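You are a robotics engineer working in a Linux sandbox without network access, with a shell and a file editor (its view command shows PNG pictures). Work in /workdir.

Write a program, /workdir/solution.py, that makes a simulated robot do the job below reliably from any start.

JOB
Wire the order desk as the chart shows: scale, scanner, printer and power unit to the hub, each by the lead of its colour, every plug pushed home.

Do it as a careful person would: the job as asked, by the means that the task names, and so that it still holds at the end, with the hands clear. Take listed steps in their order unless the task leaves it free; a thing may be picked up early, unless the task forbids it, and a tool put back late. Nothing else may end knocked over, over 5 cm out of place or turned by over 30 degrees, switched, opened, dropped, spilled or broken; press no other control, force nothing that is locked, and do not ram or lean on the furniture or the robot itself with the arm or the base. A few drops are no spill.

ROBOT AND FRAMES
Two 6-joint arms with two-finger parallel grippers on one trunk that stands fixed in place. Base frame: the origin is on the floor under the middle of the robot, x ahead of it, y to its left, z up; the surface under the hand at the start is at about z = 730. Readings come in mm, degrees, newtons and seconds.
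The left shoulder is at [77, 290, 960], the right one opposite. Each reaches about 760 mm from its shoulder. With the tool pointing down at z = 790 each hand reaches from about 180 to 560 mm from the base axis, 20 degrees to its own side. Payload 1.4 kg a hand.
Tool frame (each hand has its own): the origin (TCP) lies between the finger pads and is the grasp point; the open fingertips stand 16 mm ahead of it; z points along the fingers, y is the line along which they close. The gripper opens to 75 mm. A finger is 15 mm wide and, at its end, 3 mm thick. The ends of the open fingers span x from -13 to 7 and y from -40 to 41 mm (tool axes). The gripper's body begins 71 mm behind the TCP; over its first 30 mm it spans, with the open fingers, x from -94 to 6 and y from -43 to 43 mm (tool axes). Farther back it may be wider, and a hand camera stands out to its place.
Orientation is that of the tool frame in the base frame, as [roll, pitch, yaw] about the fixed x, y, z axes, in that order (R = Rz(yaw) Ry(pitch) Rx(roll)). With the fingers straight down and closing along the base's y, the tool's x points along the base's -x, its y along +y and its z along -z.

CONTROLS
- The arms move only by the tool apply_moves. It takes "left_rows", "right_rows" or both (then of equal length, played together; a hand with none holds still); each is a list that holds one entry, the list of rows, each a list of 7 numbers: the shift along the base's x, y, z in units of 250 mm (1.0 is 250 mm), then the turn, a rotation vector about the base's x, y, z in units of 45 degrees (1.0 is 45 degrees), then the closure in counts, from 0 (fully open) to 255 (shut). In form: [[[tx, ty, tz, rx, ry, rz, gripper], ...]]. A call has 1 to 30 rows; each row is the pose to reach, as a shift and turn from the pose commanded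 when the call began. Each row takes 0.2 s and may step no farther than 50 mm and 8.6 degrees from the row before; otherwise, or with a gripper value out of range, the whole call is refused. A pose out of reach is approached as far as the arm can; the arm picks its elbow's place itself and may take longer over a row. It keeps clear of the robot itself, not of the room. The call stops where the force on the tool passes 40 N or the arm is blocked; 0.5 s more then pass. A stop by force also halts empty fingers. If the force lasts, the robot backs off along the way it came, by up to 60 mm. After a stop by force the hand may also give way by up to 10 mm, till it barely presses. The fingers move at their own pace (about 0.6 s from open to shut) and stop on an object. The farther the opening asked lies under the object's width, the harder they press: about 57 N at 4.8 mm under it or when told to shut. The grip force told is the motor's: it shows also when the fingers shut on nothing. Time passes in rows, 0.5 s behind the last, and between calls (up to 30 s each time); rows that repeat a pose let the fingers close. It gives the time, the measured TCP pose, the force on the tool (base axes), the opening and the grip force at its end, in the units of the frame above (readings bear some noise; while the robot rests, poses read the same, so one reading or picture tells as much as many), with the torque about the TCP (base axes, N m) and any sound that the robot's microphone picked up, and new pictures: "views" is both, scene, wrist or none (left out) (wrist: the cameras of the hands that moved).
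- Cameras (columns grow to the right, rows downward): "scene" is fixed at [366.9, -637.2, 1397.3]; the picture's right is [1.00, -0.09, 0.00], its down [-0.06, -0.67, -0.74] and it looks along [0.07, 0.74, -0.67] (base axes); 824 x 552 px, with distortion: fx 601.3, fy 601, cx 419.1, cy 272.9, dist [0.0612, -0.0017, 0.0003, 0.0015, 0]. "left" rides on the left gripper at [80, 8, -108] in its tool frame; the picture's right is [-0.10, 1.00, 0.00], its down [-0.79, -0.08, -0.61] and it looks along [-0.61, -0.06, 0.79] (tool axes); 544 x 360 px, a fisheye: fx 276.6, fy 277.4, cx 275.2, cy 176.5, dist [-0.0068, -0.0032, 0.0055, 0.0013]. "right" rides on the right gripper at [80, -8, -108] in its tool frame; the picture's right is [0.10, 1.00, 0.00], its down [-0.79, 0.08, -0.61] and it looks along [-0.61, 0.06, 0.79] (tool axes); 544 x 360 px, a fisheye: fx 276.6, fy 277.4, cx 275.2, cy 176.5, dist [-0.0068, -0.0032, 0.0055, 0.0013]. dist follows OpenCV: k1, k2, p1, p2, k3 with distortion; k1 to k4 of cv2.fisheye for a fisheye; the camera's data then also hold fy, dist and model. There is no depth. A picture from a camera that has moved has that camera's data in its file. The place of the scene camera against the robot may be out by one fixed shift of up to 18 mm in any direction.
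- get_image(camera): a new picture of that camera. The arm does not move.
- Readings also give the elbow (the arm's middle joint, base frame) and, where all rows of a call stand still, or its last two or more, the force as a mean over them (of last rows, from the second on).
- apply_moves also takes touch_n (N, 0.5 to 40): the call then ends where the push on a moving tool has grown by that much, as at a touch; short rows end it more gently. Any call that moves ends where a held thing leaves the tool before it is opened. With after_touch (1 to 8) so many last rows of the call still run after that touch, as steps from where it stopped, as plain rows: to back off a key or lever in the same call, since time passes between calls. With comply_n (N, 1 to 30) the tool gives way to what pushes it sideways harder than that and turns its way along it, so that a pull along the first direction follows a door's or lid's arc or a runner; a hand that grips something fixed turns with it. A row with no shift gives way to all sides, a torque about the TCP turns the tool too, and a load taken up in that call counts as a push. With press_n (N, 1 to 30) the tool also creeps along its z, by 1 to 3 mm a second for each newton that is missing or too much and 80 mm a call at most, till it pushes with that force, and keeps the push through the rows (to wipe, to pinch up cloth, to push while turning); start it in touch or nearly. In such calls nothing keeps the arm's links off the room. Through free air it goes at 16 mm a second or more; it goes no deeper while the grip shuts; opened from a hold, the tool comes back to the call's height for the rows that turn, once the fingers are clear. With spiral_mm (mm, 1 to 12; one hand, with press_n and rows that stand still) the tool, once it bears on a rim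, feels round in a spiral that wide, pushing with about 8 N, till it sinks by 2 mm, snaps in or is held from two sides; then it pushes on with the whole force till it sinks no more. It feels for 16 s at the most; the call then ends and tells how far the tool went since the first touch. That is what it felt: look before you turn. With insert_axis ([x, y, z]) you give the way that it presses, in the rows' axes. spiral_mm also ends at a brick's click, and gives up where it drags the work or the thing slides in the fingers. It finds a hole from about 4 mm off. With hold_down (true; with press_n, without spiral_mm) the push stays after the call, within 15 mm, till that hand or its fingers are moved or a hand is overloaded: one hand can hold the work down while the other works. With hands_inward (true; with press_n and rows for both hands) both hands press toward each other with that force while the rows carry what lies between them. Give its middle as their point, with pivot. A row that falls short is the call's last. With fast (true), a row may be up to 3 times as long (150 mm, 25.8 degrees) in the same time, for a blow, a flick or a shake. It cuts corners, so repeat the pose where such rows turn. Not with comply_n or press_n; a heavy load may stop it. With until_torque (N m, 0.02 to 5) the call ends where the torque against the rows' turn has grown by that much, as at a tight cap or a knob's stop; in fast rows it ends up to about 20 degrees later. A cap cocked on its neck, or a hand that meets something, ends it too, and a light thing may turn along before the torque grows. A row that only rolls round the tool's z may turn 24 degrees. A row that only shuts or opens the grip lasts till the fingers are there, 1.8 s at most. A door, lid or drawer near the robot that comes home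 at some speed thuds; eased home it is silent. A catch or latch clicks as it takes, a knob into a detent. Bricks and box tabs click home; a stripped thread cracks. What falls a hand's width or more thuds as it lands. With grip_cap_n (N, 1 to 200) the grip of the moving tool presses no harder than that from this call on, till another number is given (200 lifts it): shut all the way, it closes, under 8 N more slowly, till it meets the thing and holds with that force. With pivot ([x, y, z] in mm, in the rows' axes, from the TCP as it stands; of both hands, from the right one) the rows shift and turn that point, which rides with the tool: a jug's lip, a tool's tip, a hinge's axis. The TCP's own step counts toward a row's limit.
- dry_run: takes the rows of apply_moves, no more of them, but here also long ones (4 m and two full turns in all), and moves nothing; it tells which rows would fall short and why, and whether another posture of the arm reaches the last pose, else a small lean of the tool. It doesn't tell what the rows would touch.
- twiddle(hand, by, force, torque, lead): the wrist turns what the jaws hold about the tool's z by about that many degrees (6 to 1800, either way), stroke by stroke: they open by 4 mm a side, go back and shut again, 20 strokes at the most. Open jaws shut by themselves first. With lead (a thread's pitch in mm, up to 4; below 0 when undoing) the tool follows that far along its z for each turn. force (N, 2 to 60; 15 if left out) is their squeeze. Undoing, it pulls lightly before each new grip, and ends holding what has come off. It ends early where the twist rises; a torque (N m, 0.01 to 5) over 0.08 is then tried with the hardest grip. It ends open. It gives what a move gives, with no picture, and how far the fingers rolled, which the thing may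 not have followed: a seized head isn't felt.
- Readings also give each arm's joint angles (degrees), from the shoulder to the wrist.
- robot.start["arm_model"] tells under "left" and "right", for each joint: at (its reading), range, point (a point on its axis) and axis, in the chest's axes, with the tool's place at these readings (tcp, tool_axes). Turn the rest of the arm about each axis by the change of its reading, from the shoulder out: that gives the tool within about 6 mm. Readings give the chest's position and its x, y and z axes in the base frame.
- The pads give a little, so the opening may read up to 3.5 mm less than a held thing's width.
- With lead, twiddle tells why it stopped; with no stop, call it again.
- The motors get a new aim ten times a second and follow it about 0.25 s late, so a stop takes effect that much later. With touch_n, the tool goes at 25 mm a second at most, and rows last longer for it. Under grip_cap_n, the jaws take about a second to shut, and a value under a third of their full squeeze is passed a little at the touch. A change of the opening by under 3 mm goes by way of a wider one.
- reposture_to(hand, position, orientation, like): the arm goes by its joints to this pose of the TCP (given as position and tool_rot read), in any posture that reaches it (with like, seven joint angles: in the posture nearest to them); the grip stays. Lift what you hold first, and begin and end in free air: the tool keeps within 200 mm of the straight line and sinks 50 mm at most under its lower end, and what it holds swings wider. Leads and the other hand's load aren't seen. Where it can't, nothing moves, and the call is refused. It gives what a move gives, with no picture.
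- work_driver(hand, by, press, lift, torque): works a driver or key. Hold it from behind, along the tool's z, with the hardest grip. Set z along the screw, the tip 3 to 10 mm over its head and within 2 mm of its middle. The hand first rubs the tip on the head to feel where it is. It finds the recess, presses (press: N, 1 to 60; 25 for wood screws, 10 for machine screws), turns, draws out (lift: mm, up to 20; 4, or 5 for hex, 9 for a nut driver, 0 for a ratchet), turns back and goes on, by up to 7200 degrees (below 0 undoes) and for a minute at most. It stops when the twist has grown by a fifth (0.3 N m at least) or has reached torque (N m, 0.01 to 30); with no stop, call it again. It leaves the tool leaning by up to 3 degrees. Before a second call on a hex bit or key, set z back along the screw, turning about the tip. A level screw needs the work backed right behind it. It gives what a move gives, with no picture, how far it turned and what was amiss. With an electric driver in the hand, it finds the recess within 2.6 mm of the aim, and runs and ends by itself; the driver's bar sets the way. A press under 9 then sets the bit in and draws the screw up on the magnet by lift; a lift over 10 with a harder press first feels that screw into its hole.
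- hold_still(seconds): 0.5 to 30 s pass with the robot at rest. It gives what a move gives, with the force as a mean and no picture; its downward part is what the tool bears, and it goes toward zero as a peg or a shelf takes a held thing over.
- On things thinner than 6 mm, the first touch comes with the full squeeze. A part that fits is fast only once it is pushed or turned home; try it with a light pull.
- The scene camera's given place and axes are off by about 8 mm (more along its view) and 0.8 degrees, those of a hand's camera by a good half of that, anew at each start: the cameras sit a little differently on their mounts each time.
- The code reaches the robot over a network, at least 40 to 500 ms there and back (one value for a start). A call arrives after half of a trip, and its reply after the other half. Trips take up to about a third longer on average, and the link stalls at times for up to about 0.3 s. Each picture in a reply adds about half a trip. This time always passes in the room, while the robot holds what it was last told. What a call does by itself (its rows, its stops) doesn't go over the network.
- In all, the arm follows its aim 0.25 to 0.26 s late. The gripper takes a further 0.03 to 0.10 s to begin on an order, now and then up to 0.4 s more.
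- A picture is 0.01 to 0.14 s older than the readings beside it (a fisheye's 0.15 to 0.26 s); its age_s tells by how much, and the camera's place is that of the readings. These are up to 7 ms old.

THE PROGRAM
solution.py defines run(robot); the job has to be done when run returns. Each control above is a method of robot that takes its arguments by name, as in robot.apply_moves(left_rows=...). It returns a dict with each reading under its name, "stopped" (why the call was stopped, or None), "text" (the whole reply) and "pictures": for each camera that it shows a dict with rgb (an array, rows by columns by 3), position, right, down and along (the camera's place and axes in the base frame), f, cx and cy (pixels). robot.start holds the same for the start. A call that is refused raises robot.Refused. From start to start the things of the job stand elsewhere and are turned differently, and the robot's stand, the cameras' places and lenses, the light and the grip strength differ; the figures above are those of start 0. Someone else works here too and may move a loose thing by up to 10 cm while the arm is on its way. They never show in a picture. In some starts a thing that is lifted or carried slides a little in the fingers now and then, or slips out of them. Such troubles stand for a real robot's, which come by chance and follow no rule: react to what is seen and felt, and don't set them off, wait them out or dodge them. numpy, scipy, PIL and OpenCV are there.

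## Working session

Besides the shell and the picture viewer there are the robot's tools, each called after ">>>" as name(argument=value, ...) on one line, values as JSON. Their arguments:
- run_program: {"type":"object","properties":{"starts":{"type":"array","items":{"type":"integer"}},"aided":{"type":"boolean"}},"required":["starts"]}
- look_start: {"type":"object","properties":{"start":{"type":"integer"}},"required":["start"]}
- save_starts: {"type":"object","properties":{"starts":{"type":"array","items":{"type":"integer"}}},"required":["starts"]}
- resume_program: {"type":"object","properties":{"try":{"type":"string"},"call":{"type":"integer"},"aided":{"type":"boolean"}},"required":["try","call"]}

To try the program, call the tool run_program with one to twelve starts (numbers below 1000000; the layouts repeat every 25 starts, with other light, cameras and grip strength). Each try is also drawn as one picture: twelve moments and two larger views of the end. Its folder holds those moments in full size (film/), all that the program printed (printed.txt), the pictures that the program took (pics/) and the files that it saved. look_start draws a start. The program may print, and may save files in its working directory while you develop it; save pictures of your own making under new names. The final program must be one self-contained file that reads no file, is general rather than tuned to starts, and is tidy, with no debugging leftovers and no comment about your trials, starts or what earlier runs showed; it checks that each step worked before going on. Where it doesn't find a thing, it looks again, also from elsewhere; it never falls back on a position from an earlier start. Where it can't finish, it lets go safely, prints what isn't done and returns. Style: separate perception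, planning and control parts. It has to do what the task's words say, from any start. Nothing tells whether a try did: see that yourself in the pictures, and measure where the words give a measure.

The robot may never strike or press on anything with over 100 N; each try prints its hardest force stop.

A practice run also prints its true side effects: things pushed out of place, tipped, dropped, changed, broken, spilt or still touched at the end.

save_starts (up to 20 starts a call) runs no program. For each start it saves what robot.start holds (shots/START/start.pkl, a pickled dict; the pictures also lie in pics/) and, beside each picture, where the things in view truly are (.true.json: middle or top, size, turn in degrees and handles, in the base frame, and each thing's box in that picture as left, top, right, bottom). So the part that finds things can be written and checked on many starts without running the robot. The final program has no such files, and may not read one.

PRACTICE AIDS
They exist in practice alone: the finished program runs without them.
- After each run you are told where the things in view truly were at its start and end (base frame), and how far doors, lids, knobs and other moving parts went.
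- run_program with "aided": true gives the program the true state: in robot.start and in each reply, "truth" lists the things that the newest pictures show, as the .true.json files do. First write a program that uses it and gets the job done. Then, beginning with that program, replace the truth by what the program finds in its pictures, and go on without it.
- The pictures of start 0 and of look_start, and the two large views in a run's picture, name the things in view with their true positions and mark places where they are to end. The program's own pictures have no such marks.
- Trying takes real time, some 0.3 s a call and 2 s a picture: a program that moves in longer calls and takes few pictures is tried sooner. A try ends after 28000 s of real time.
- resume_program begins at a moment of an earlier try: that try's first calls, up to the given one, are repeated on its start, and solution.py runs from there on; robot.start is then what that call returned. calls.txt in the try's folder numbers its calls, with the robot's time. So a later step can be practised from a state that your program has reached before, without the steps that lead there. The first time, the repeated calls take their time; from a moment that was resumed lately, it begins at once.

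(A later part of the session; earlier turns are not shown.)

```bash
cd /workdir && cat src/a_head.py src/b_print.py src/b_things.py src/b_zarm.py src/c_view.py
```

```text
"""Wires the order desk: four leads, eight plugs, each pushed home in the socket of its colour.

The arms' readings are off by degrees, so every fine measure is taken from a hand camera: the print
on the devices' fronts tells where the camera is, and a plug's outline tells where the plug is.
Units are mm and degrees. The file has four parts: models, perception, planning and control.
"""
import base64
import itertools
import zlib
from collections import Counter
from dataclasses import dataclass

import cv2
import numpy as np
from scipy import ndimage
from scipy.spatial.transform import Rotation


# ======================================================================================
# Geometry
# ======================================================================================

def turn(vector):
    """Rotation matrix of a rotation vector in degrees."""
    return cv2.Rodrigues(np.radians(np.asarray(vector, float)))[0]


def turn_vector(matrix):
    return Rotation.from_matrix(matrix).as_rotvec(degrees=True)


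def heading(yaw, pitch=0.0, roll=0.0):
    """Axes of a thing whose x points along yaw, raised by pitch."""
    return turn([0, 0, yaw]) @ turn([0, -pitch, 0]) @ turn([roll, 0, 0])


def yaw_of(vector):
    return float(np.degrees(np.arctan2(vector[1], vector[0])))


def wrap(angle):
    return (angle + 180.0) % 360.0 - 180.0


def unit(vector):
    return vector / (np.linalg.norm(vector, axis=-1, keepdims=True) + 1e-12)


def pitch_of(vector):
    return float(np.degrees(np.arctan2(vector[2], np.hypot(vector[0], vector[1]))))


class Pose:
    """A rigid frame: its axes R (columns) and its origin p."""

    def __init__(self, R=None, p=(0.0, 0.0, 0.0)):
        self.R = np.eye(3) if R is None else np.asarray(R, float)
        self.p = np.asarray(p, float)

    def __matmul__(self, other):
        return Pose(self.R @ other.R, self.R @ other.p + self.p)

    @property
    def inv(self):
        return Pose(self.R.T, -self.R.T @ self.p)

    def out(self, points):
        """Points of this frame, in the outer one."""
        return np.asarray(points, float) @ self.R.T + self.p

    def into(self, points):
        return (np.asarray(points, float) - self.p) @ self.R

    def shifted(self, by):
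        return Pose(self.R, self.p + by)

    def nudged(self, step, about=None):
        """Turned by step[:3] about a point (the origin if none), then shifted by step[3:]."""
        about = self.p if about is None else about
        R = turn(step[:3])
        return Pose(R @ self.R, about + R @ (self.p - about) + step[3:])

    def step_to(self, other):
        return np.r_[turn_vector(other.R @ self.R.T), other.p - self.p]


def between(start, end, most_mm, most_degrees):
    """Poses in even steps from start (left out) to end."""
    step = start.step_to(end)
    count = int(max(1, np.ceil(np.linalg.norm(step[3:]) / most_mm), np.ceil(np.linalg.norm(step[:3]) / most_degrees)))
    return [start.nudged(step * (k + 1) / count) for k in range(count)]


# ======================================================================================
# The print on each front (words, socket mouths, colour strips): a picture with four levels
# of ink, PRINT_GRAIN mm to the pixel, four pixels to the byte, compressed.
# ======================================================================================

PRINT = {
    "hub": """
eNrtmjFv20YUx9+xEQmIQJ0hMWoL1S0ZkiHWVzh5iIcsLmAZSAzUGdxBNiAuHZSisi7fgC0qFWgWD3bRyEC9aJCCWPRHuCyZOUgB6i4ZGEBUIbLv
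jrSiNrFhAlFSNPwDguTH44/v3r33aFEHkOqTFlk7+5RZI6sXjcwc9QG2nzCAMsACQDy4hIbr7N+D9dYTRpxwHweWgdiF4Gh4ETsXBkwPQxtIwKDO
oR1Bwr56wSKTFyQt6QEAPT2yjTAcwxI4jPStMPSl+XoJB+7jhyvoa2kNSvHMrIbDTX/HAy1EtiCeshbwfBrKqwnk4LEwYjfWPcMvOQzZnHgZy1fT
dEIXZ8NuQwVu4VlEuirVg3lGbTJENznU3djv3WIF6l9ZHJyI7WdUfCgjHcMFypEt3TDVFcE59HTfEnIyNdpa00YbkYfH0ncGW6AfCqh7MfsYp9eF
LCc9V7HdaJKUQdcQkJNsF9lGZO+Sril0jyK7ikHUXNKJ/EaHduUHc12ANYzZNYyxvDYZ7Cu2mLAfxuynnTfsDtQohogyh327oEZXlb3+kyLhecU9
KB/H7PoqaJKt2VXF7k/YZzHp1mRMJmycesdkh7y9OMWmga3iAnnElr9mEZv6TLF1HrGDhlo0ynXPeE0quJbtpWn2cQXge/NRk+/RxprWJ2fZ5mNk
UbeQ/TDHJzmovcJ3g5fjPFEUOthxjfDQR1s7V5ywe+tDHFQzmo0f9mjoa8Ev8foshlz5XSkOoWo8j9gwHyi/Tbui2KNS5DemJea3J9lmY8LGHJRs
rfnoV5sebKEnPK4eS9SiRBpDVRu0z6zLkk1HAZuO96AEhr+h2NrpG78baiW0P9lTO495MrDOKtp0ZZ5g8gdQJSMvttKip2ooZNM5iP4YfV2xSThh
d+URMsTqc3herqUR+b2KiSTzm4zWe6wKTsTeQrbMb+vgiC+x6fzG4Zi9yJZDJ2sJptA8ErI6l36LOGeP0Yx12cVpU1aT1RNlvcV2Vy1ew6MFXHkf
2Bs21rJk1ydsbFgYKZcE2JBoo6SddQ6nYdnmYGOIp5iIKkSNrX4aQAFj3QHdLYSBFjclyUaehXHyoDDtN4aU4zXrjIbhsoCoLrGXyT4osNxM8RBy
Xtwdhyo797GTYnIUp9hx7bSBTthb8gwccA2uYxtu4RyvxZn8B8AO9lmMk30N9P2o/5cx5+6vqm6eKZWgFLXNjDzBxopagAeg74EuLr6NyLvAxbeP
VKlSpUqV6mOqFGkm7FakmbCjf5q0D8wuXX6W55jPZWdLe29/G22oxVlnlzKfz74BX7zNjkezS5nPZ/N3GN8TGwcSPiv25Nj7Z2dg8jggZX8A9izX
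cpY5+O7amWHNz7JXzbTH/nfuDbO8p83yXpwqVapUqf7vCv+p1JyaU3Nq/uTMqVKlen9fTi8+fCV+TKGeT5BkaD3ePnKevozeDPWjq8ETsa3ox+Fz
tTTNNkUSNOk1e9L7cx2qxGy12SDe3nJJaT4U2Lxtuhm2qIKzzWDehvtMbeq5B78HsM3JEzBG8ndrM0wC1/tg8u986lp23dchq4fCPHR1uZPDGZPg
jtzQ45ljMMJA59m74TgBG+NoPH+9lhO9ol/ZYPk7TZe+8MyXQyCjo+VxbhAYg2e0D4bvrAi64TsJ2S/xVH6s9XOP+W2Qu206lD0DzaVNj/Jd065R
HPSqgOzHboElYmsDH3RW1fqbP9tV0L05KBfYMR4xXriULdHG7iYHw6UrYm5DUJ6MLRxbZ1ufjZymqJLDYRZuWafjCXszDDYZ/jWH7JWThGxD5IaK
3SoO2uapp9j7YJwYLwSF/GbQpRH7ZG6FJ2K7GGuyi2y5XWaEjrazcLOCUUV2E9lL1AbFpuh0MrbmQY5B/g6yseYckYf253BzAdSGmB/FHFvCw3MR
W9C7JzTBWhJfVl5+hW+RPYA6sjt5uJGVbDe7LEzME37Gdgt3E+UJ1Fs+fFPWxAM4uAcFToudBbihl/aAHGwTYbwca4MtU67L3DKm+OtekqLPYRnv
7hP3KhR8WGTGwdoVuEpaWP87Q2Ak/I30+hnZY7PEaWl/+YmaVZnJfYk4VV0+ho83p1zHV8aOuvtk1+ICi2ypPrr+BhHUJCs=
""",
    "scanner": """
eNrt17FO20AcBvDvLmBLeCgDXWqJzB2KX+HagdlD0qEMLB4IUskahiT3CB4gXTvA0HTIwpAM8b3CPYKHLBVDOxjJRoqvdw4gYYMrdSmV8pcsRf45
d5c7K/cd8IJrs/Xwcbuq3fwCIN/wZjyeYSssqVA5A1XMVWqJ5qKkUVtI2IqRg6wFLynpHO4C9jWHpWWQVtRK4XyRoFpnnYqSFM392Ci5OqnqErtk
pfEue0L3yJVRKt2qztHH1KglHf7EdyMyM2pLVz6hYrQ06vzoVpSmRF3nRpu3k7isdkKztmBavfOD0mRFcGN7gSbXOmCkNFliJEInhiu1Rmb8lTVy
JByjc9PRozoeX2CLwQpJiADoYF3r+v9r06/TTt1rTjhlzysF+PNqAWHNoAD/b7W+5fpR1f+i+tn4w0yua10vpl6pR/VrrS9P13X/v9peXQTYeLjl
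4/UqjXdVWFxOiBMQ1tGPeSojIjebAIkmCVFKx8gYgjWkgMWFWlKlTDCkmZXY2cfUJG4htXKbR+99fWtpNIGv0+AUwxQiplJIm+tIqMPlYKU6ZOpz
QJRimFA5jG0+BRpxoSQDPLOTzPoYTKk8vmrw/oNCXBZKkj2cfqay02vw6PzMTjaLyOmq0Ct68NjpLg2DdxYf/kzsfFJEXdJNjNo3XdZzPoTB1j4f
tP1GLlYx2cpMy04ueM8a8cAasZ7u9+bwLmLPm0ZvheyRMQ/Id6M0to0Shr7LETTPXHmELg+g29AqiTmt0Bhze0GmJ4x8PYKndXin02Im9xNy+2mh
98eLQM9LoJ8YtFtU6gNCEZ31GuXhDtDagcW24TBvkhEfb+/X17osLblZ3I1/9879BgPJ2RI=
""",
    "power": """
eNrt1j1OwzAUB/C/g5IgeciEhGBoB+bmCuYGDGSBgRmWnqDUR+hAb1AGsrAwFKR+HCFwgg5hgIkhSClDjR1Qa9dGTJWg6pviXxzn2fl4Bv5IkIse
SAfBYZqmfK7Bx5CFE0RPQohsrnH3LFP6mIy6bK6XCHKpNJNHi2HvQUpbC6BvqZcDA6e2tiydfGlka2jp97iRnYMcoTY2tC/z9QrUuK4YIii8Ek1T
m93TjMySIQzdF4KhLaamktsXYE90gHN92X21fgk2sTbhH7n0+sSBHiPc1m2gbusBsGtrveq+HDIDfxXqvps7M/cs3DN2r84PK7mJfxaRMOJto7/r
OsWO/Rk3GBmVwB1IT6uQIx6KGVBC1t/FH0NwmrcZBpC1WqumPGAxkxU2zLRxZdWG1Bh0rL+ASuVJVtP/PZRXBTriMTOVyMxo1oCpcv8g79Va0pir
TUffUAbVi7wXppKq/TCBkW9Ytdv6JNDM6fOx2mbpkwjElL7eqGv0dEl6RRK1ffBX/BA/AcZRUqs=
""",
    "printer": """
eNrt2L9O20AcB/DvXZvccEMYwgCIsrZIhCdodUxdM8QM7RtQqWHo0j/A9Q3cIWLtkAV3yEIlUwnCI5g38BCqKlVbBg8GFP96tqGtZA843eC+Upwo
0ucu/t2dFf0Am7I4QJs5aNacWUfdWDHSPJZENDAvXYEFLJbDnAU3Z5chi8WB49SeD3pVfmRkWGg+8UmVklA8FUsOp2NHhvWrs+5aLI4+nYP/rKDY
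ZOkkFgNKwH9UYvLUF0feHnhSiYmxL0bpvVVj7MKvXkk2QRJPxbZ9OQ1r+fLgmaeqVTLBUnZw3IolgYxFetaq7ZJmdrodc8g79lFnY2OTpkFZziyz
zDLL/ofZ2Njc4n8J1zmzzLK7xWzubGqdtHlyldk2mJN3UBicWqfWXlczpX2aYaIeAXPsC7lglLiSEi3Ua8hdoskqUTCkb0UmLgbBS6DFiSKkF3kx
PJN6G3JMlOwQnZi3IpOuCA17wEcsBj9nhw23Hkm9o2RQnzR33BpLVFcXmWbtLWCRBTgEj7AlNXyp3x6LwIyzau4iRqPYnV0wI12xLfAQLanwTug3
oThGxhBBFlnaWnv8D1sxzDcsypmCuTaOC4wnLlZydpD/SJdHUn32czb21iYouTd0E5WxUT0tyXpsKhlK9WolZ0Tv6bKs8cZeBBkbD0PwXxRKIi3V
5tLTjPU21ojisgXnYc48BT7eUNLtKsPk7nVJJiIq3Sf9hykL0xFG6YosKKk3731PWct8GbOS2eaAvtlci9zNJjZPNSUCoTfZ5R9mFrRk3djHdE/+
ZZqHQu+DrhbAzPWkyOr9urvca8/nbJSNsy8NGwYp++p9MNfiAtQ8Ty17fj4b6wPzGnspW802F9Gpj4WS1v96D7NO5z5UytpmHIUmwwzmFTqY2+i1
O6i7t/yZ8xvnOpY+
""",
    "scale": """
eNrt2b1u01AUB/D/dUks1UMZqERTqJ+g8RNALwydGQgS7cDShSLoytLEvIEZ6FCWDGmluIIuGVDVxDyCF5gzpJVIJWAwkpPWPhynsCDRuupFFHpP
pMi5cn459+NcyzGg438M4fv3+b2CZd9vysK984sGUSphkqwRkVuLlIjksejO8YGsxSrEA+rBorAUUBM7bRWiXEkwQSGmE2DnrQIxhZXA7ndhxRBD
NaKZwlmPYB3B+LQtFfQaYynm7sZZqkbviatiHDnNqjjKRLNeUiV2RDsTrXrJUyOK4d3PmThTL9WVjGNiHG59GYnNZSWimYxlFWgmKAdpS4VoHZm0
Ru85x1p/O1ZSMxEv7lrIYiCLAwXiIXXtr3C6ViIIoq9k73GdLuzISngZieG5i0YQDeCEsCIzNrjLwUgsVE6Jk3bmyYpEgeV7/OLdvDBqdOiU+HrW
zP8Jse+fGFta1KIWtahFLf5VcTw7ra5StLMrZqRFLV4MUf0K13uPFrV44cRLead5rjt2HTouUkycsxi0qEUtalGHjssSV35tmJSnnvL7KHU8gzxB
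vWWKpjDFLds9EfRwC0so+k1ANFGSmM0v2hTZh7HVTwNq1GQVMIeJSSkCtLmKB4BFXhCdSXTbNdl55C6JWAQui1Y4Zb+sCZIsZp231/a+vTuTKKtt
lFf4uy1B70ciHFwxyN09FgtiP1zFbKHYd3OLu7AXQxaN/TDrdQ9lYOwg/CHC2HRnUV5efB3mFF903mFifuihNfah+4xnIvW4i+bHLouv7vMZ5hqL
M42ZYl6RBizK6Qgt82P0LJv9wVPu+/4ei6P/YGbmWbR7N0VecSBZBM9syzqMMxHVNz9/aPTE+7kxEm/kFl2s8mDy2LXsYZYdN70FVg5YtLNxNHpG
+BRONJtXdCRuo/qQ2ciRVc5xXNqP3HIHnfaxaDWMjV2Um4+N/KLTj+3NGNEqnGDNtfaq5jBt8/HGYr/BGfuVHV7h0+sLOUWusCKFReqi8RzjK+Qa
xFW4t4TSdrrg84iWfM8Jcd144If5V3kBqHAHr/LS4eWyII93Cm4tZE9r70BkH4vrnuINatxXLRZ9qXoXvaYvJH8yvgNGwuBZ
""",
}


# ======================================================================================
# Models of the things
# ======================================================================================

DESK_Z = 730.0
SOCKET_HEIGHT = 40.0
STRIP_HEIGHT = 22.5
PRINT_GRAIN = 0.5
PRINT_TOP, PRINT_BOTTOM = 66.0, 4.0


class Front:
    """A device's front, in the frame of the body that it belongs to (y to the left, z up).

    Hub, scanner and power unit are screwed down in one line and make up one body, the bank.
    `rows` are the lines of print (first, last, height) besides the sockets' own words and strips.
    """

    def __init__(self, name, body, left, right, sockets, rows):
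        self.name, self.body, self.left, self.right, self.sockets = name, body, left, right, sockets
        self.pale = body != "bank"
        packed = np.frombuffer(zlib.decompress(base64.b64decode(PRINT[name])), np.uint8)
        levels = np.stack([packed >> shift & 3 for shift in (6, 4, 2, 0)], 1)
        self.ink = levels.reshape(-1, round((left - right) / PRINT_GRAIN)).astype(np.float32) / 3
        self.outline = np.array([(u, v) for u in np.linspace(left, right, 5) for v in (PRINT_BOTTOM, PRINT_TOP)])
        patches = []
        for middle in sockets.values():
            patches += [(middle + side, STRIP_HEIGHT, 7, 6.5) for side in (-14, 14)]
            patches += [(middle + side, 58.5, 7, 6.5) for side in (-13, -4.5, 4.5, 13)]
            patches += [(middle, SOCKET_HEIGHT, 10, 8)]
        for first, last, height in rows:
            patches += [(u, height, 7, 6.5) for u in np.linspace(first, last, int(abs(last - first) / 9) + 2)]
        self.patches = np.array(patches, float)


FRONTS = {front.name: front for front in (
    Front("hub", "bank", 92, -92, {"red": 69.0, "yellow": 23.0, "blue": -23.0, "white": -69.0}, [(45, -45, 10.5)]),
    Front("scanner", "bank", 171, 111, {"red": 141.0}, [(163, 119, 10.5)]),
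    Front("power", "bank", -119, -163, {"white": -141.0}, [(-134, -148, 10.5)]),
    Front("printer", "printer", 22, -88, {"blue": 0.0}, [(-10, -77, 10.5)]),
    Front("scale", "scale", 142, -22, {"yellow": 0.0}, [(102, 25, 11), (136, 72, 30), (136, 72, 54)]),
)}
BODIES = {"bank": FRONTS["hub"], "printer": FRONTS["printer"], "scale": FRONTS["scale"]}


def box(low, high):
    return np.array([(x, y, z) for x in (low[0], high[0]) for y in (low[1], high[1]) for z in (low[2], high[2])], float)


# The devices as boxes (lowest and highest corner) in the frame of their body.
BOXES = {
    "bank": [((0, -95, 0), (135, 95, 68)), ((0, 111, 0), (90, 171, 68)), ((0, -164, 0), (90, -118, 68)),
             ((1, 114, 140), (68, 168, 188)), ((45, 128, 68), (80, 154, 150))],
    "printer": [((0, -157, 0), (150, 23, 85)), ((15, -157, 85), (150, 23, 128))],
    "scale": [((0, -28, 0), (190, 152, 75))],
}


class Shape:
    """A kind of plug. Its frame lies in the shoulder of its body; x points along the metal tip."""

    BOOT = 10.0

    def __init__(self, name, length, width, height, tip, tip_width, round_body=False):
        self.name, self.length, self.width, self.height = name, length, width, height
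        self.tip, self.tip_width, self.round = tip, tip_width, round_body
        angles = np.radians(np.arange(0, 360, 15) + 7.5)
        circle = np.stack([np.cos(angles), np.sin(angles)], 1)
        bevel = 1.0
        corner = np.array([width, height]) / 2 - bevel
        rim = circle * (width / 2 - bevel) if round_body else np.sign(circle) * corner
        self.body = np.vstack([self._ring(x, rim + circle * bevel * grow) for x, grow in
                               ((0, 0.3), (-0.3, 0.75), (-bevel, 1), (bevel - length, 1), (0.3 - length, 0.75), (-length, 0.3))])
        self.boot = np.vstack([self._ring(-length, circle * 4.0), self._ring(-length - self.BOOT, circle * 3.0)])
        self.tail = np.vstack([self._ring(-length - self.BOOT - x, circle * 2.3) for x in (0, 8)])

    @staticmethod
    def _ring(x, points):
        return np.column_stack([np.full(len(points), float(x)), points])


USB_A = Shape("USB-A", 27.0, 16.2, 9.2, 10, 12)
USB_C = Shape("USB-C", 26.7, 13.3, 8.3, 7, 8.3)
JACK = Shape("jack", 28.3, 11.55, 11.55, 14, 3.5, round_body=True)
BARREL = Shape("barrel", 28.5, 11.9, 11.9, 10, 5.5, round_body=True)
NETWORK = Shape("network", 27.0, 14.25, 11.1, 14, 11.7)

# The chart: for each lead, its two sockets from left to right, with the plug that each takes.
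WIRING = {
    "red": (("scanner", JACK), ("hub", USB_A)),
    "white": (("hub", BARREL), ("power", BARREL)),
    "yellow": (("scale", USB_C), ("hub", USB_A)),
    "blue": (("hub", NETWORK), ("printer", NETWORK)),
}


@dataclass(frozen=True)
class Port:
    device: str
    colour: str
    shape: Shape

    def __str__(self):
        return f"the {self.colour} lead's plug in the {self.device}"


PORTS = [Port(device, colour, shape) for colour, ends in WIRING.items() for device, shape in ends]

# A socket's mouth stands out of its front by so much, and a plug that is home rests against it.
RIM = 2.8

# A finger's corners in the tool frame, y counted outward from its pad.
FINGER = np.array([(6, 0, 16), (6, 2.4, 16), (-4.5, 0, 16), (-4.5, 2.4, 16), (6, 7.5, -10), (6, 0, -10),
                   (6, 24.5, -49), (6, 25.5, -68), (6, 0, -68), (-45, 0, -40), (-45, 20, -60), (-18, 0, -3)], float)
FINGER_PIECES = ((0, 1, 2, 3, 4, 5, 11), (4, 5, 6, 7, 8, 9, 10, 11))


def hand_points(gap):
    """Points on the edges of the fingers, of the gripper's plate and of the camera, in the tool frame."""
    half = gap / 2
    edges = [[(6, half + 25, -66), (6, half + 7, -10), (6, half + 2.4, 16), (-5, half + 2.4, 16), (-40, half + 14, -22),
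              (-60, half + 22, -36), (-96, 36, -48), (-96, 0, -48)],
             [(-96, 0, -70), (-96, 42, -70), (3, 42, -70), (3, 42, -83), (-96, 42, -83), (-96, 0, -100)],
             [(75, 22, -100), (105, 22, -112), (90, 22, -138)]]
    points = np.vstack([np.linspace(a, b, int(np.linalg.norm(np.subtract(a, b)) / 8) + 2)
                        for edge in edges for a, b in zip(edge, edge[1:])])
    return np.vstack([points, points * [1, -1, 1]])


class Linkage:
    """An arm's kinematics, and its joints as springs with friction. Poses are as read."""

    JOINTS = [0, 1, 3, 4, 5, 6]
    STIFFNESS = np.radians([80.0, 80.0, 80.0, 10.0, 10.0, 10.0]) * 1000
    DEAD_BAND = np.array([0.18, 0.43, 0.30, 0.33, 0.24, 0.24])

    def __init__(self, start, side):
        model, chest = start["arm_model"][side], np.array(start["chest position"])
        self.at = np.array(model["at"])[self.JOINTS]
        self.range = np.array(model["range"], float)[self.JOINTS]
        self.points = np.array(model["point"])[self.JOINTS] + chest
        self.axes = unit(np.array(model["axis"], float)[self.JOINTS])
        self.rest = Pose(Rotation.from_matrix(np.array(model["tool_axes"]).T).as_matrix(), model["tcp"] + chest)

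    def chain(self, angles):
        """The tool's pose, and each joint's axis and point, at these angles."""
        link, axes, points = Pose(), [], []
        for axis, point, angle in zip(self.axes, self.points, angles - self.at):
            axes.append(link.R @ axis)
            points.append(link.out(point))
            link = link @ Pose().nudged(np.r_[axis * angle, 0, 0, 0], point)
        return link @ self.rest, np.array(axes), np.array(points)

    def pose(self, angles):
        return self.chain(angles)[0]

    def solve(self, pose, angles):
        """Joint angles for a pose, starting from near ones."""
        for _ in range(30):
            tool, axes, points = self.chain(angles)
            jacobian = np.vstack([axes.T, np.radians(np.cross(axes, tool.p - points)).T])
            step = np.linalg.solve(jacobian.T @ jacobian + 1e-4 * np.eye(6), jacobian.T @ tool.step_to(pose))
            angles = angles + step * min(1.0, 25 / (np.abs(step).max() + 1e-9))
            if np.abs(step).max() < 0.002:
                break
        return angles

    def wind_up(self, angles, force, point):
        """How far the joints' aims must lead their angles for the tool to exert a force at a point."""
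        _, axes, points = self.chain(angles)
        return np.cross(axes, point - points) @ force / self.STIFFNESS


# ======================================================================================
# Perception: cameras
# ======================================================================================

class Lens:
    """Fisheye projection of a hand camera, with the ray of every pixel."""

    def __init__(self, picture):
        self.f = np.array([picture["f"], picture["fy"]])
        self.c = np.array([picture["cx"], picture["cy"]])
        self.k = np.asarray(picture["dist"], float)
        self.height, self.width = picture["rgb"].shape[:2]
        grid = np.stack(np.meshgrid(np.arange(self.width), np.arange(self.height)), -1)
        self.rays = self.ray(grid)
        self.usable = np.linalg.norm(grid - self.c, axis=-1) < 0.535 * self.width

    def _stretch(self, angle):
        a = angle * angle
        return 1 + a * (self.k[0] + a * (self.k[1] + a * (self.k[2] + a * self.k[3])))

    def pixel(self, points):
        radius = np.hypot(points[..., 0], points[..., 1]) + 1e-9
        angle = np.minimum(np.arctan2(radius, points[..., 2]), 1.7)
        return points[..., :2] * (angle * self._stretch(angle) / radius)[..., None] * self.f + self.c

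    def ray(self, pixels):
        flat = (np.asarray(pixels, float) - self.c) / self.f
        radius = np.linalg.norm(flat, axis=-1) + 1e-9
        angle = radius
        for _ in range(5):
            angle = radius / self._stretch(angle)
        return np.concatenate([flat * (np.sin(angle) / radius)[..., None], np.cos(angle)[..., None]], -1)

    def holds(self, pixels, margin=0.0):
        return ((pixels[..., 0] >= margin) & (pixels[..., 0] <= self.width - 1 - margin)
                & (pixels[..., 1] >= margin) & (pixels[..., 1] <= self.height - 1 - margin)
                & (np.linalg.norm(pixels - self.c, axis=-1) < 0.535 * self.width - margin))


def read_tool(reply, side):
    R = Rotation.from_euler("xyz", reply[side + "_tool_rot"], degrees=True).as_matrix()
    return Pose(R, reply[side + "_position"])


def read_camera(picture):
    axes = np.array([picture["right"], picture["down"], picture["along"]], float).T
    return Pose(Rotation.from_matrix(axes).as_matrix(), picture["position"])


class View:
    """One picture of a hand camera. `camera` is the best estimate of where it truly was."""

    def __init__(self, lens, picture, tool, gap):
        self.lens = lens
        self.rgb = picture["rgb"].astype(np.float32)
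        self.read = read_camera(picture)
        self.camera = self.read
        self.tool = tool
        self.gap = gap
        self.located = False
        self.spread = None
        self.good = {}
        self.hidden = self.covered = np.zeros(self.rgb.shape[:2], bool)
        self.bright = self.rgb.max(2)
        self.dark = 255.0 - self.rgb.min(2)

    def pixel(self, points):
        return self.lens.pixel(self.camera.into(points))

    def on_level(self, pixels, z):
        rays = self.lens.ray(pixels) @ self.camera.R.T
        return self.camera.p + rays * ((z - self.camera.p[2]) / np.minimum(rays[..., 2], -1e-3))[..., None]


def sample(image, pixels, outside=0.0):
    """Bilinear values of an image at an array of pixels."""
    grid = np.ascontiguousarray(pixels, np.float32)
    grid = grid.reshape(-1, grid.shape[-2], 2)
    values = cv2.remap(image, grid, None, cv2.INTER_LINEAR, borderValue=outside)
    return values.reshape(pixels.shape[:-1] + image.shape[2:])
```

```bash
cd /workdir && cat src/d_fronts.py src/e_hand.py src/f_desk.py
```

```text
# ======================================================================================
# Perception: the devices' fronts, and the camera's place from them
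# ======================================================================================

def front_pose(place):
    """Frame of a front at (x, y, yaw): x into the device, y to the left, z up from the desk."""
    return Pose(heading(place[2]), [place[0], place[1], DESK_Z])


def on_front(spots):
    """(left, up) on a front as points of its frame."""
    spots = np.asarray(spots, float)
    return np.concatenate([np.zeros(spots.shape[:-1] + (1,)), spots], -1)


def draw_front(view, front, pose, margin):
    """The front's print as the camera would see it, in a window of the picture: (ink, corner)."""
    outline = view.pixel(pose.out(on_front(front.outline)))
    low = np.maximum(np.floor(outline.min(0)) - margin, 0).astype(int)
    high = np.minimum(np.ceil(outline.max(0)) + margin, [view.lens.width, view.lens.height]).astype(int)
    eye = pose.inv @ view.camera
    if np.any(high - low < 8) or eye.p[0] > -20:
        return None, low
    rays = view.lens.rays[low[1]:high[1], low[0]:high[0]] @ eye.R.T
    spots = eye.p[1:] + rays[..., 1:] * (-eye.p[0] / np.maximum(rays[..., 0], 1e-3))[..., None]
    sight = np.array([0.0, np.clip(eye.p[1], front.right, front.left), SOCKET_HEIGHT]) - eye.p
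    reach = np.linalg.norm(sight)
    slant = np.sqrt(1 - np.minimum((sight[1:] / reach) ** 2, 0.95))
    blur = 0.5 * reach / view.lens.f[0] / slant / PRINT_GRAIN
    ink = cv2.GaussianBlur(np.pad(front.ink, 8), (0, 0), blur[0], sigmaY=blur[1])
    drawn = sample(ink, (np.array([front.left, PRINT_TOP]) - spots) / PRINT_GRAIN + 7.5)
    return cv2.GaussianBlur(drawn, (0, 0), 0.7), low


def likeness_maps(view, front, pose, reach):
    """For each patch of the print in sight: its spot, its expected pixel, its correlation by shift."""
    drawn, corner = draw_front(view, front, pose, 8)
    if drawn is None:
        return []
    seen = view.dark if front.pale else view.bright
    seen = cv2.copyMakeBorder(seen, reach, reach, reach, reach, cv2.BORDER_REPLICATE)
    middles, halves = front.patches[:, :2], front.patches[:, 2:]
    corners = middles[:, None] + halves[:, None] * np.array([[-1, -1], [-1, 1], [1, 1], [1, -1]])
    corners = view.pixel(pose.out(on_front(corners)))
    expected = view.pixel(pose.out(on_front(middles)))
    sizes = np.maximum(np.round(0.5 * (np.abs(corners - expected[:, None]).max(1)
                                       + np.abs(corners - expected[:, None]).mean(1))), 4).astype(int)
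    across = np.linalg.norm(corners[:, 0] - corners[:, 3], axis=1) / (2 * halves[:, 0])
    maps = []
    for spot, pixel, half, scale in zip(middles, expected, sizes, across):
        low, high = np.round(pixel).astype(int) - half, np.round(pixel).astype(int) + half + 1
        if scale < 0.4 or not view.lens.holds(pixel, half.max() + 1) or np.any(low < corner):
            continue
        patch = drawn[low[1] - corner[1]:high[1] - corner[1], low[0] - corner[0]:high[0] - corner[0]]
        if patch.shape != tuple((high - low)[::-1]) or patch.std() < 0.02:
            continue
        if view.covered[low[1]:high[1], low[0]:high[0]].mean() > (0.03 if reach < 6 else 0.8):
            continue
        window = seen[low[1]:high[1] + 2 * reach, low[0]:high[0] + 2 * reach]
        maps.append((spot, pixel, cv2.matchTemplate(window, patch, cv2.TM_CCOEFF_NORMED)))
    return maps


def fine_peak(likeness, row, column):
    """Sub-pixel offset of a correlation peak and the square root of its weight, or None."""
    if not (0 < row < len(likeness) - 1 and 0 < column < len(likeness) - 1):
        return None
    n = likeness[row - 1:row + 2, column - 1:column + 2].astype(float)
    if n[1, 1] < n.max():
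        return None
    slope = np.array([n[1, 2] - n[1, 0], n[2, 1] - n[0, 1]]) / 2
    mixed = (n[0, 2] + n[2, 0] - n[0, 0] - n[2, 2]) / 4
    bend = np.array([[2 * n[1, 1] - n[1, 0] - n[1, 2], mixed], [mixed, 2 * n[1, 1] - n[0, 1] - n[2, 1]]])
    sharpness, axes = np.linalg.eigh(bend)
    sharpness = np.maximum(sharpness, 1e-4)
    offset = axes @ np.clip(axes.T @ slope / sharpness, -0.8, 0.8)
    noise = np.sqrt(0.15 ** 2 + 0.05 * (1.01 - n[1, 1]) / sharpness)
    return offset, axes.T / noise[:, None]


def match_front(view, front, pose, reach):
    """Patches of the print found within `reach` pixels of their place: (spots, pixels, weights)."""
    maps = likeness_maps(view, front, pose, reach)
    if not maps:
        return None
    slack, middle = reach, np.array([reach, reach])
    if reach >= 6:
        slack = 4
        votes = sum(np.maximum(ndimage.maximum_filter(m, 5) - 0.5, 0) ** 2 for _, _, m in maps)
        middle = np.array(np.unravel_index(np.argmax(cv2.GaussianBlur(votes, (0, 0), 1.0)), votes.shape))
    low = np.maximum(middle - slack, 0)
    found = []
    for spot, pixel, likeness in maps:
        near = likeness[low[0]:middle[0] + slack + 1, low[1]:middle[1] + slack + 1]
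        row, column = low + np.unravel_index(np.argmax(near), near.shape)
        peak = fine_peak(likeness, row, column) if likeness[row, column] > 0.72 else None
        if peak is not None:
            found.append((spot, pixel + peak[0] + [column - reach, row - reach], peak[1]))
    if len(found) < (4 if reach >= 6 else 2):
        return None
    return tuple(np.array(column) for column in zip(*found))


def least_squares(residuals, start, information, mean, rounds=6, scale=2.0):
    """Gauss-Newton with a Gaussian prior and Cauchy weights on groups of residuals (rows)."""
    x = np.array(start, float)
    for _ in range(rounds):
        r = residuals(x)
        weight = 1 / np.sqrt(1 + (r ** 2).sum(1, keepdims=True) / scale ** 2)
        J = np.stack([((residuals(x + 0.01 * e) - r) * weight).ravel() / 0.01 for e in np.eye(len(x))], 1)
        total = J.T @ J + information
        step = np.linalg.solve(total, information @ (mean - x) - J.T @ (r * weight).ravel())
        x += step
        if np.abs(step).max() < 0.01:
            break
    return x, np.linalg.inv(total)


# ======================================================================================
# Perception: the hand in its own camera
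# ======================================================================================

def fill_hull(canvas, pixels, value=1):
    hull = cv2.convexHull(np.round(pixels * 16).astype(np.int32))
    cv2.fillConvexPoly(canvas, hull, value, cv2.LINE_8, 4)


def draw_plug(canvas, view, shape, pose):
    for points in (np.vstack([shape.body, (shape.tip, 0, 0)]), np.vstack([shape.boot, shape.tail])):
        fill_hull(canvas, view.pixel(pose.out(points)))


def finger_points(gap, sign):
    return FINGER * [1, sign, 1] + [0, sign * gap / 2, 0]


def draw_fingers(lens, mount, gap, zoom=1):
    """The fingers' silhouette for a camera that sits at `mount` in the tool frame."""
    canvas = np.zeros((lens.height * zoom, lens.width * zoom), np.uint8)
    for sign in (-1, 1):
        pixels = (lens.pixel(mount.into(finger_points(gap, sign))) + 0.5) * zoom - 0.5
        for piece in FINGER_PIECES:
            fill_hull(canvas, pixels[list(piece)])
    return canvas


def hidden_by_hand(lens, mount, gap):
    canvas = draw_fingers(lens, mount, gap)
    reach = max(gap / 2 + 24, 44)
    body = np.array([(x, y, z) for y in np.linspace(-reach, reach, 7) for x, z in ((6, -67), (-30, -130))], float)
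    fill_hull(canvas, lens.pixel(mount.into(body)))
    return (cv2.dilate(canvas, np.ones((3, 3), np.uint8)) > 0) | ~lens.usable


def fit_mount(views, nominal):
    """Where the camera truly sits on the hand, from pictures of the fingertips against the desk."""
    mount = nominal
    for reach in (26, 4, 3):
        tips, pixels = [], []
        for view in views:
            drawn = cv2.resize(draw_fingers(view.lens, mount, view.gap, 4).astype(np.float32),
                               (view.lens.width, view.lens.height), interpolation=cv2.INTER_AREA)
            drawn = cv2.GaussianBlur(1 - drawn, (0, 0), 0.8)
            light = view.bright
            for sign in (-1, 1):
                tip = np.array([6, sign * (view.gap / 2 + 1.2), 12])
                pixel = view.lens.pixel(mount.into(tip))
                x, y = np.round(pixel).astype(int)
                window = light[y - 14 - reach:y + 15 + reach, x - 12 - reach:x + 13 + reach]
                likeness = cv2.matchTemplate(window, drawn[y - 14:y + 15, x - 12:x + 13], cv2.TM_CCOEFF_NORMED)
                row, column = np.unravel_index(np.argmax(likeness), likeness.shape)
                peak = fine_peak(likeness, row, column) if likeness.max() > 0.75 else None
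                if peak is not None:
                    tips.append(tip)
                    pixels.append(pixel + peak[0] + [column - reach, row - reach])
        if len({np.sign(tip[1]) for tip in tips}) < 2:
            return None
        tips, pixels, lens = np.array(tips), np.array(pixels), views[0].lens
        step, _ = least_squares(lambda x: (lens.pixel(nominal.nudged(x).into(tips)) - pixels) / 0.3,
                                nominal.step_to(mount), np.diag(1 / np.repeat([0.3, 4.0], 3) ** 2), np.zeros(6),
                                rounds=12, scale=10.0 if reach > 6 else 2.0)
        mount = nominal.nudged(step)
    return mount


# ======================================================================================
# Perception: the map of the desk
# ======================================================================================

def tints(view):
    """For each colour of lead, a picture of how strongly a pixel shows it (about 0 to 1)."""
    if not hasattr(view, "tints"):
        rays = view.lens.rays[::6, ::6] @ view.camera.R.T
        reach = (DESK_Z - view.camera.p[2]) / np.minimum(rays[..., 2], -1e-3)
        ground = view.camera.p + rays * reach[..., None]
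        on_desk = ((ground[..., 0] > 230) & (ground[..., 0] < 480) & (np.abs(ground[..., 1]) < 380)
                   & ~view.hidden[::6, ::6])
        coarse = view.rgb[::6, ::6]
        grey = np.median(coarse[on_desk if on_desk.sum() > 100 else view.lens.usable[::6, ::6]], axis=0)
        r, g, b = np.moveaxis(view.rgb / grey, -1, 0)
        floor = np.maximum(np.maximum(r, g), b) + 0.15
        view.balanced = view.rgb / grey
        view.tints = {"red": (r - np.maximum(g, b) - np.abs(g - b)) / floor,
                      "yellow": (np.minimum(r, g) - b - 0.5 * np.abs(r - g)) / floor,
                      "blue": (b - r - 0.5 * np.maximum(g - b, 0)) / floor,
                      "white": np.minimum(np.minimum(r, g), b) - 1.0}
    return view.tints


def strip_blobs(view, colour):
    """Pixels of the flat blobs of a colour that may be a socket's strip."""
    mask = ((tints(view)[colour] > 0.25) & ~view.hidden).astype(np.uint8)
    _, _, stats, centres = cv2.connectedComponentsWithStats(mask)
    return [centre for (_, _, w, h, area), centre in zip(stats[1:], centres[1:])
            if 20 < area < 1500 and 9 < w < 90 and w > 1.2 * h and area > 0.3 * w * h]


def guess_front(view, front):
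    """Likely places of a front, best first, from the strips of its colours and the print round them."""
    seen = view.dark if front.pale else view.bright
    seen = cv2.GaussianBlur(seen, (0, 0), 0.7)
    ink = np.minimum(seen - cv2.blur(cv2.erode(seen, np.ones((15, 15))), (15, 15)), 50) * ~view.hidden
    grain, slack = 1.25, 3
    wanted = cv2.resize(front.ink, None, fx=PRINT_GRAIN / grain, fy=PRINT_GRAIN / grain, interpolation=cv2.INTER_AREA)
    wanted = cv2.GaussianBlur(wanted, (0, 0), 0.8)
    lefts = front.left - grain * (np.arange(-slack, wanted.shape[1] + slack) + 0.5)
    ups = PRINT_TOP - grain * (np.arange(-slack, wanted.shape[0] + slack) + 0.5)
    spots = on_front(np.stack(np.meshgrid(lefts, ups), -1))
    guesses = []
    for colour, left in front.sockets.items():
        for pixel in strip_blobs(view, colour) if colour != "white" else ():
            best = (0.0, None)
            for lift in (np.arange(-4, 5, 2) if view.located else np.arange(-24, 25, 3)):
                strip = view.on_level(pixel, DESK_Z + STRIP_HEIGHT + lift)
                if not (350 < strip[0] < 720 and abs(strip[1]) < 520):
                    continue
                for yaw in (np.arange(-36, 37, 4) if front.pale else np.arange(-9, 10, 3)):
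                    R = heading(yaw)
                    pose = Pose(R, strip - R @ [0, left, STRIP_HEIGHT])
                    likeness = cv2.matchTemplate(sample(ink, view.pixel(pose.out(spots))), wanted, cv2.TM_CCOEFF_NORMED)
                    if likeness.max() > best[0]:
                        best = (likeness.max(), np.array([pose.p[0], pose.p[1], yaw]))
            if best[0] > 0.4:
                guesses.append(best)
    return [place for _, place in sorted(guesses, key=lambda guess: -guess[0])]


class Desk:
    """The fronts' places (x, y, yaw) with their joint covariance, refined by every picture."""

    def __init__(self):
        self.names = []
        self.places = np.zeros((0, 3))
        self.covariance = np.zeros((0, 0))
        self.seated = set()

    def copy(self):
        other = Desk()
        other.seated = self.seated
        other.names, other.places, other.covariance = list(self.names), self.places.copy(), self.covariance.copy()
        return other

    def pose(self, name):
        return front_pose(self.places[self.names.index(name)])

    def knows(self, port):
        return FRONTS[port.device].body in self.names

    def socket(self, port):
        """Frame of a socket's mouth, x pointing into it; also the pose of a plug that is home in it."""
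        front = FRONTS[port.device]
        return self.pose(front.body) @ Pose(None, [-RIM, front.sockets[port.colour], SOCKET_HEIGHT])

    def clearance(self, points):
        """The least distance from points to the devices; below zero within one."""
        least = np.inf
        for name in self.names:
            local = self.pose(name).into(points)
            for low, high in BOXES[name]:
                beyond = np.maximum(low - local, local - high)
                least = min(least, (np.linalg.norm(np.maximum(beyond, 0), axis=1) + np.minimum(beyond.max(1), 0)).min())
        return least

    def mask_seated(self, view):
        canvas = np.zeros(view.hidden.shape, np.uint8)
        for port in filter(self.knows, self.seated):
            draw_plug(canvas, view, port.shape, self.socket(port))
        view.covered = view.hidden | (canvas > 0)

    def boxes(self):
        """The corners of each box of the known devices."""
        return [self.pose(name).out(box(*corners)) for name in self.names for corners in BOXES[name]]

    def add(self, name, place):
        self.names.append(name)
        self.places = np.vstack([self.places, place])
        self.covariance = np.pad(self.covariance, (0, 3))
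        self.loosen(name, 15.0, 5.0)

    def forget(self, name):
        index = self.names.index(name)
        keep = np.arange(len(self.covariance)) // 3 != index
        self.covariance = self.covariance[np.ix_(keep, keep)]
        self.places = np.delete(self.places, index, 0)
        del self.names[index]

    def loosen(self, name, shift, swing):
        index = 3 * self.names.index(name) + np.arange(3)
        self.covariance[index, index] += np.array([shift, shift, swing]) ** 2

    def locate(self, view, doubt):
        """Moves view.camera to where the print says it was; `doubt` is its (degrees, mm) beforehand."""
        if not self.names:
            return False
        guess, pivot = view.camera, view.tool.p
        size = 6 + self.places.size
        information = np.zeros((size, size))
        information[:6, :6] = np.diag(1 / np.repeat(doubt, 3) ** 2)
        information[6:, 6:] = np.linalg.inv(self.covariance + np.diag(np.tile([0.05, 0.05, 0.02], len(self.names)) ** 2))
        mean = np.r_[np.zeros(6), self.places.ravel()]
        x, covariance, matches = mean, None, {}

        def misses(x, name):
            spots, pixels, weights = matches[name]
            index = 6 + 3 * self.names.index(FRONTS[name].body)
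            points = guess.nudged(x[:6], pivot).into(front_pose(x[index:index + 3]).out(on_front(spots)))
            return np.einsum("nij,nj->ni", weights, view.lens.pixel(points) - pixels)

        for reach in (26 if doubt[0] > 1.0 else 12, 8, 3, 2):
            view.camera = guess.nudged(x[:6], pivot)
            self.mask_seated(view)
            places = dict(zip(self.names, x[6:].reshape(-1, 3)))
            matches = {name: match_front(view, front, front_pose(places[front.body]), reach)
                       for name, front in FRONTS.items() if front.body in places}
            matches = {name: match for name, match in matches.items() if match is not None}
            if sum(len(match[0]) for match in matches.values()) < 5:
                view.camera = guess
                return False
            for scale in ((30.0, 8.0, 3.0) if reach > 6 else (2.0,)):
                x, covariance = least_squares(lambda x: np.vstack([misses(x, name) for name in matches]),
                                              x, information, mean, 3, scale)
        good = {name: int((np.linalg.norm(misses(x, name), axis=1) < 3).sum()) for name in matches}
        if sum(good.values()) < 7:
            view.camera = guess
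            return False
        view.camera, view.spread, view.located = guess.nudged(x[:6], pivot), covariance[:6, :6], True
        view.good = good
        self.places, self.covariance = x[6:].reshape(-1, 3), covariance[6:, 6:]
        return True

    def discover(self, view, doubt):
        """Adds the fronts that a picture shows and the map lacks."""
        for name, front in BODIES.items():
            if name in self.names:
                continue
            for place in guess_front(view, front)[:2]:
                trial, before = self.copy(), dict(vars(view))
                trial.add(name, place)
                if trial.locate(view, (1.1, 3.0) if view.located else doubt) \
                        and view.good.get(front.name, 0) >= min(0.65 * len(front.patches), 16):
                    vars(self).update(vars(trial))
                    break
                vars(view).update(before)
```

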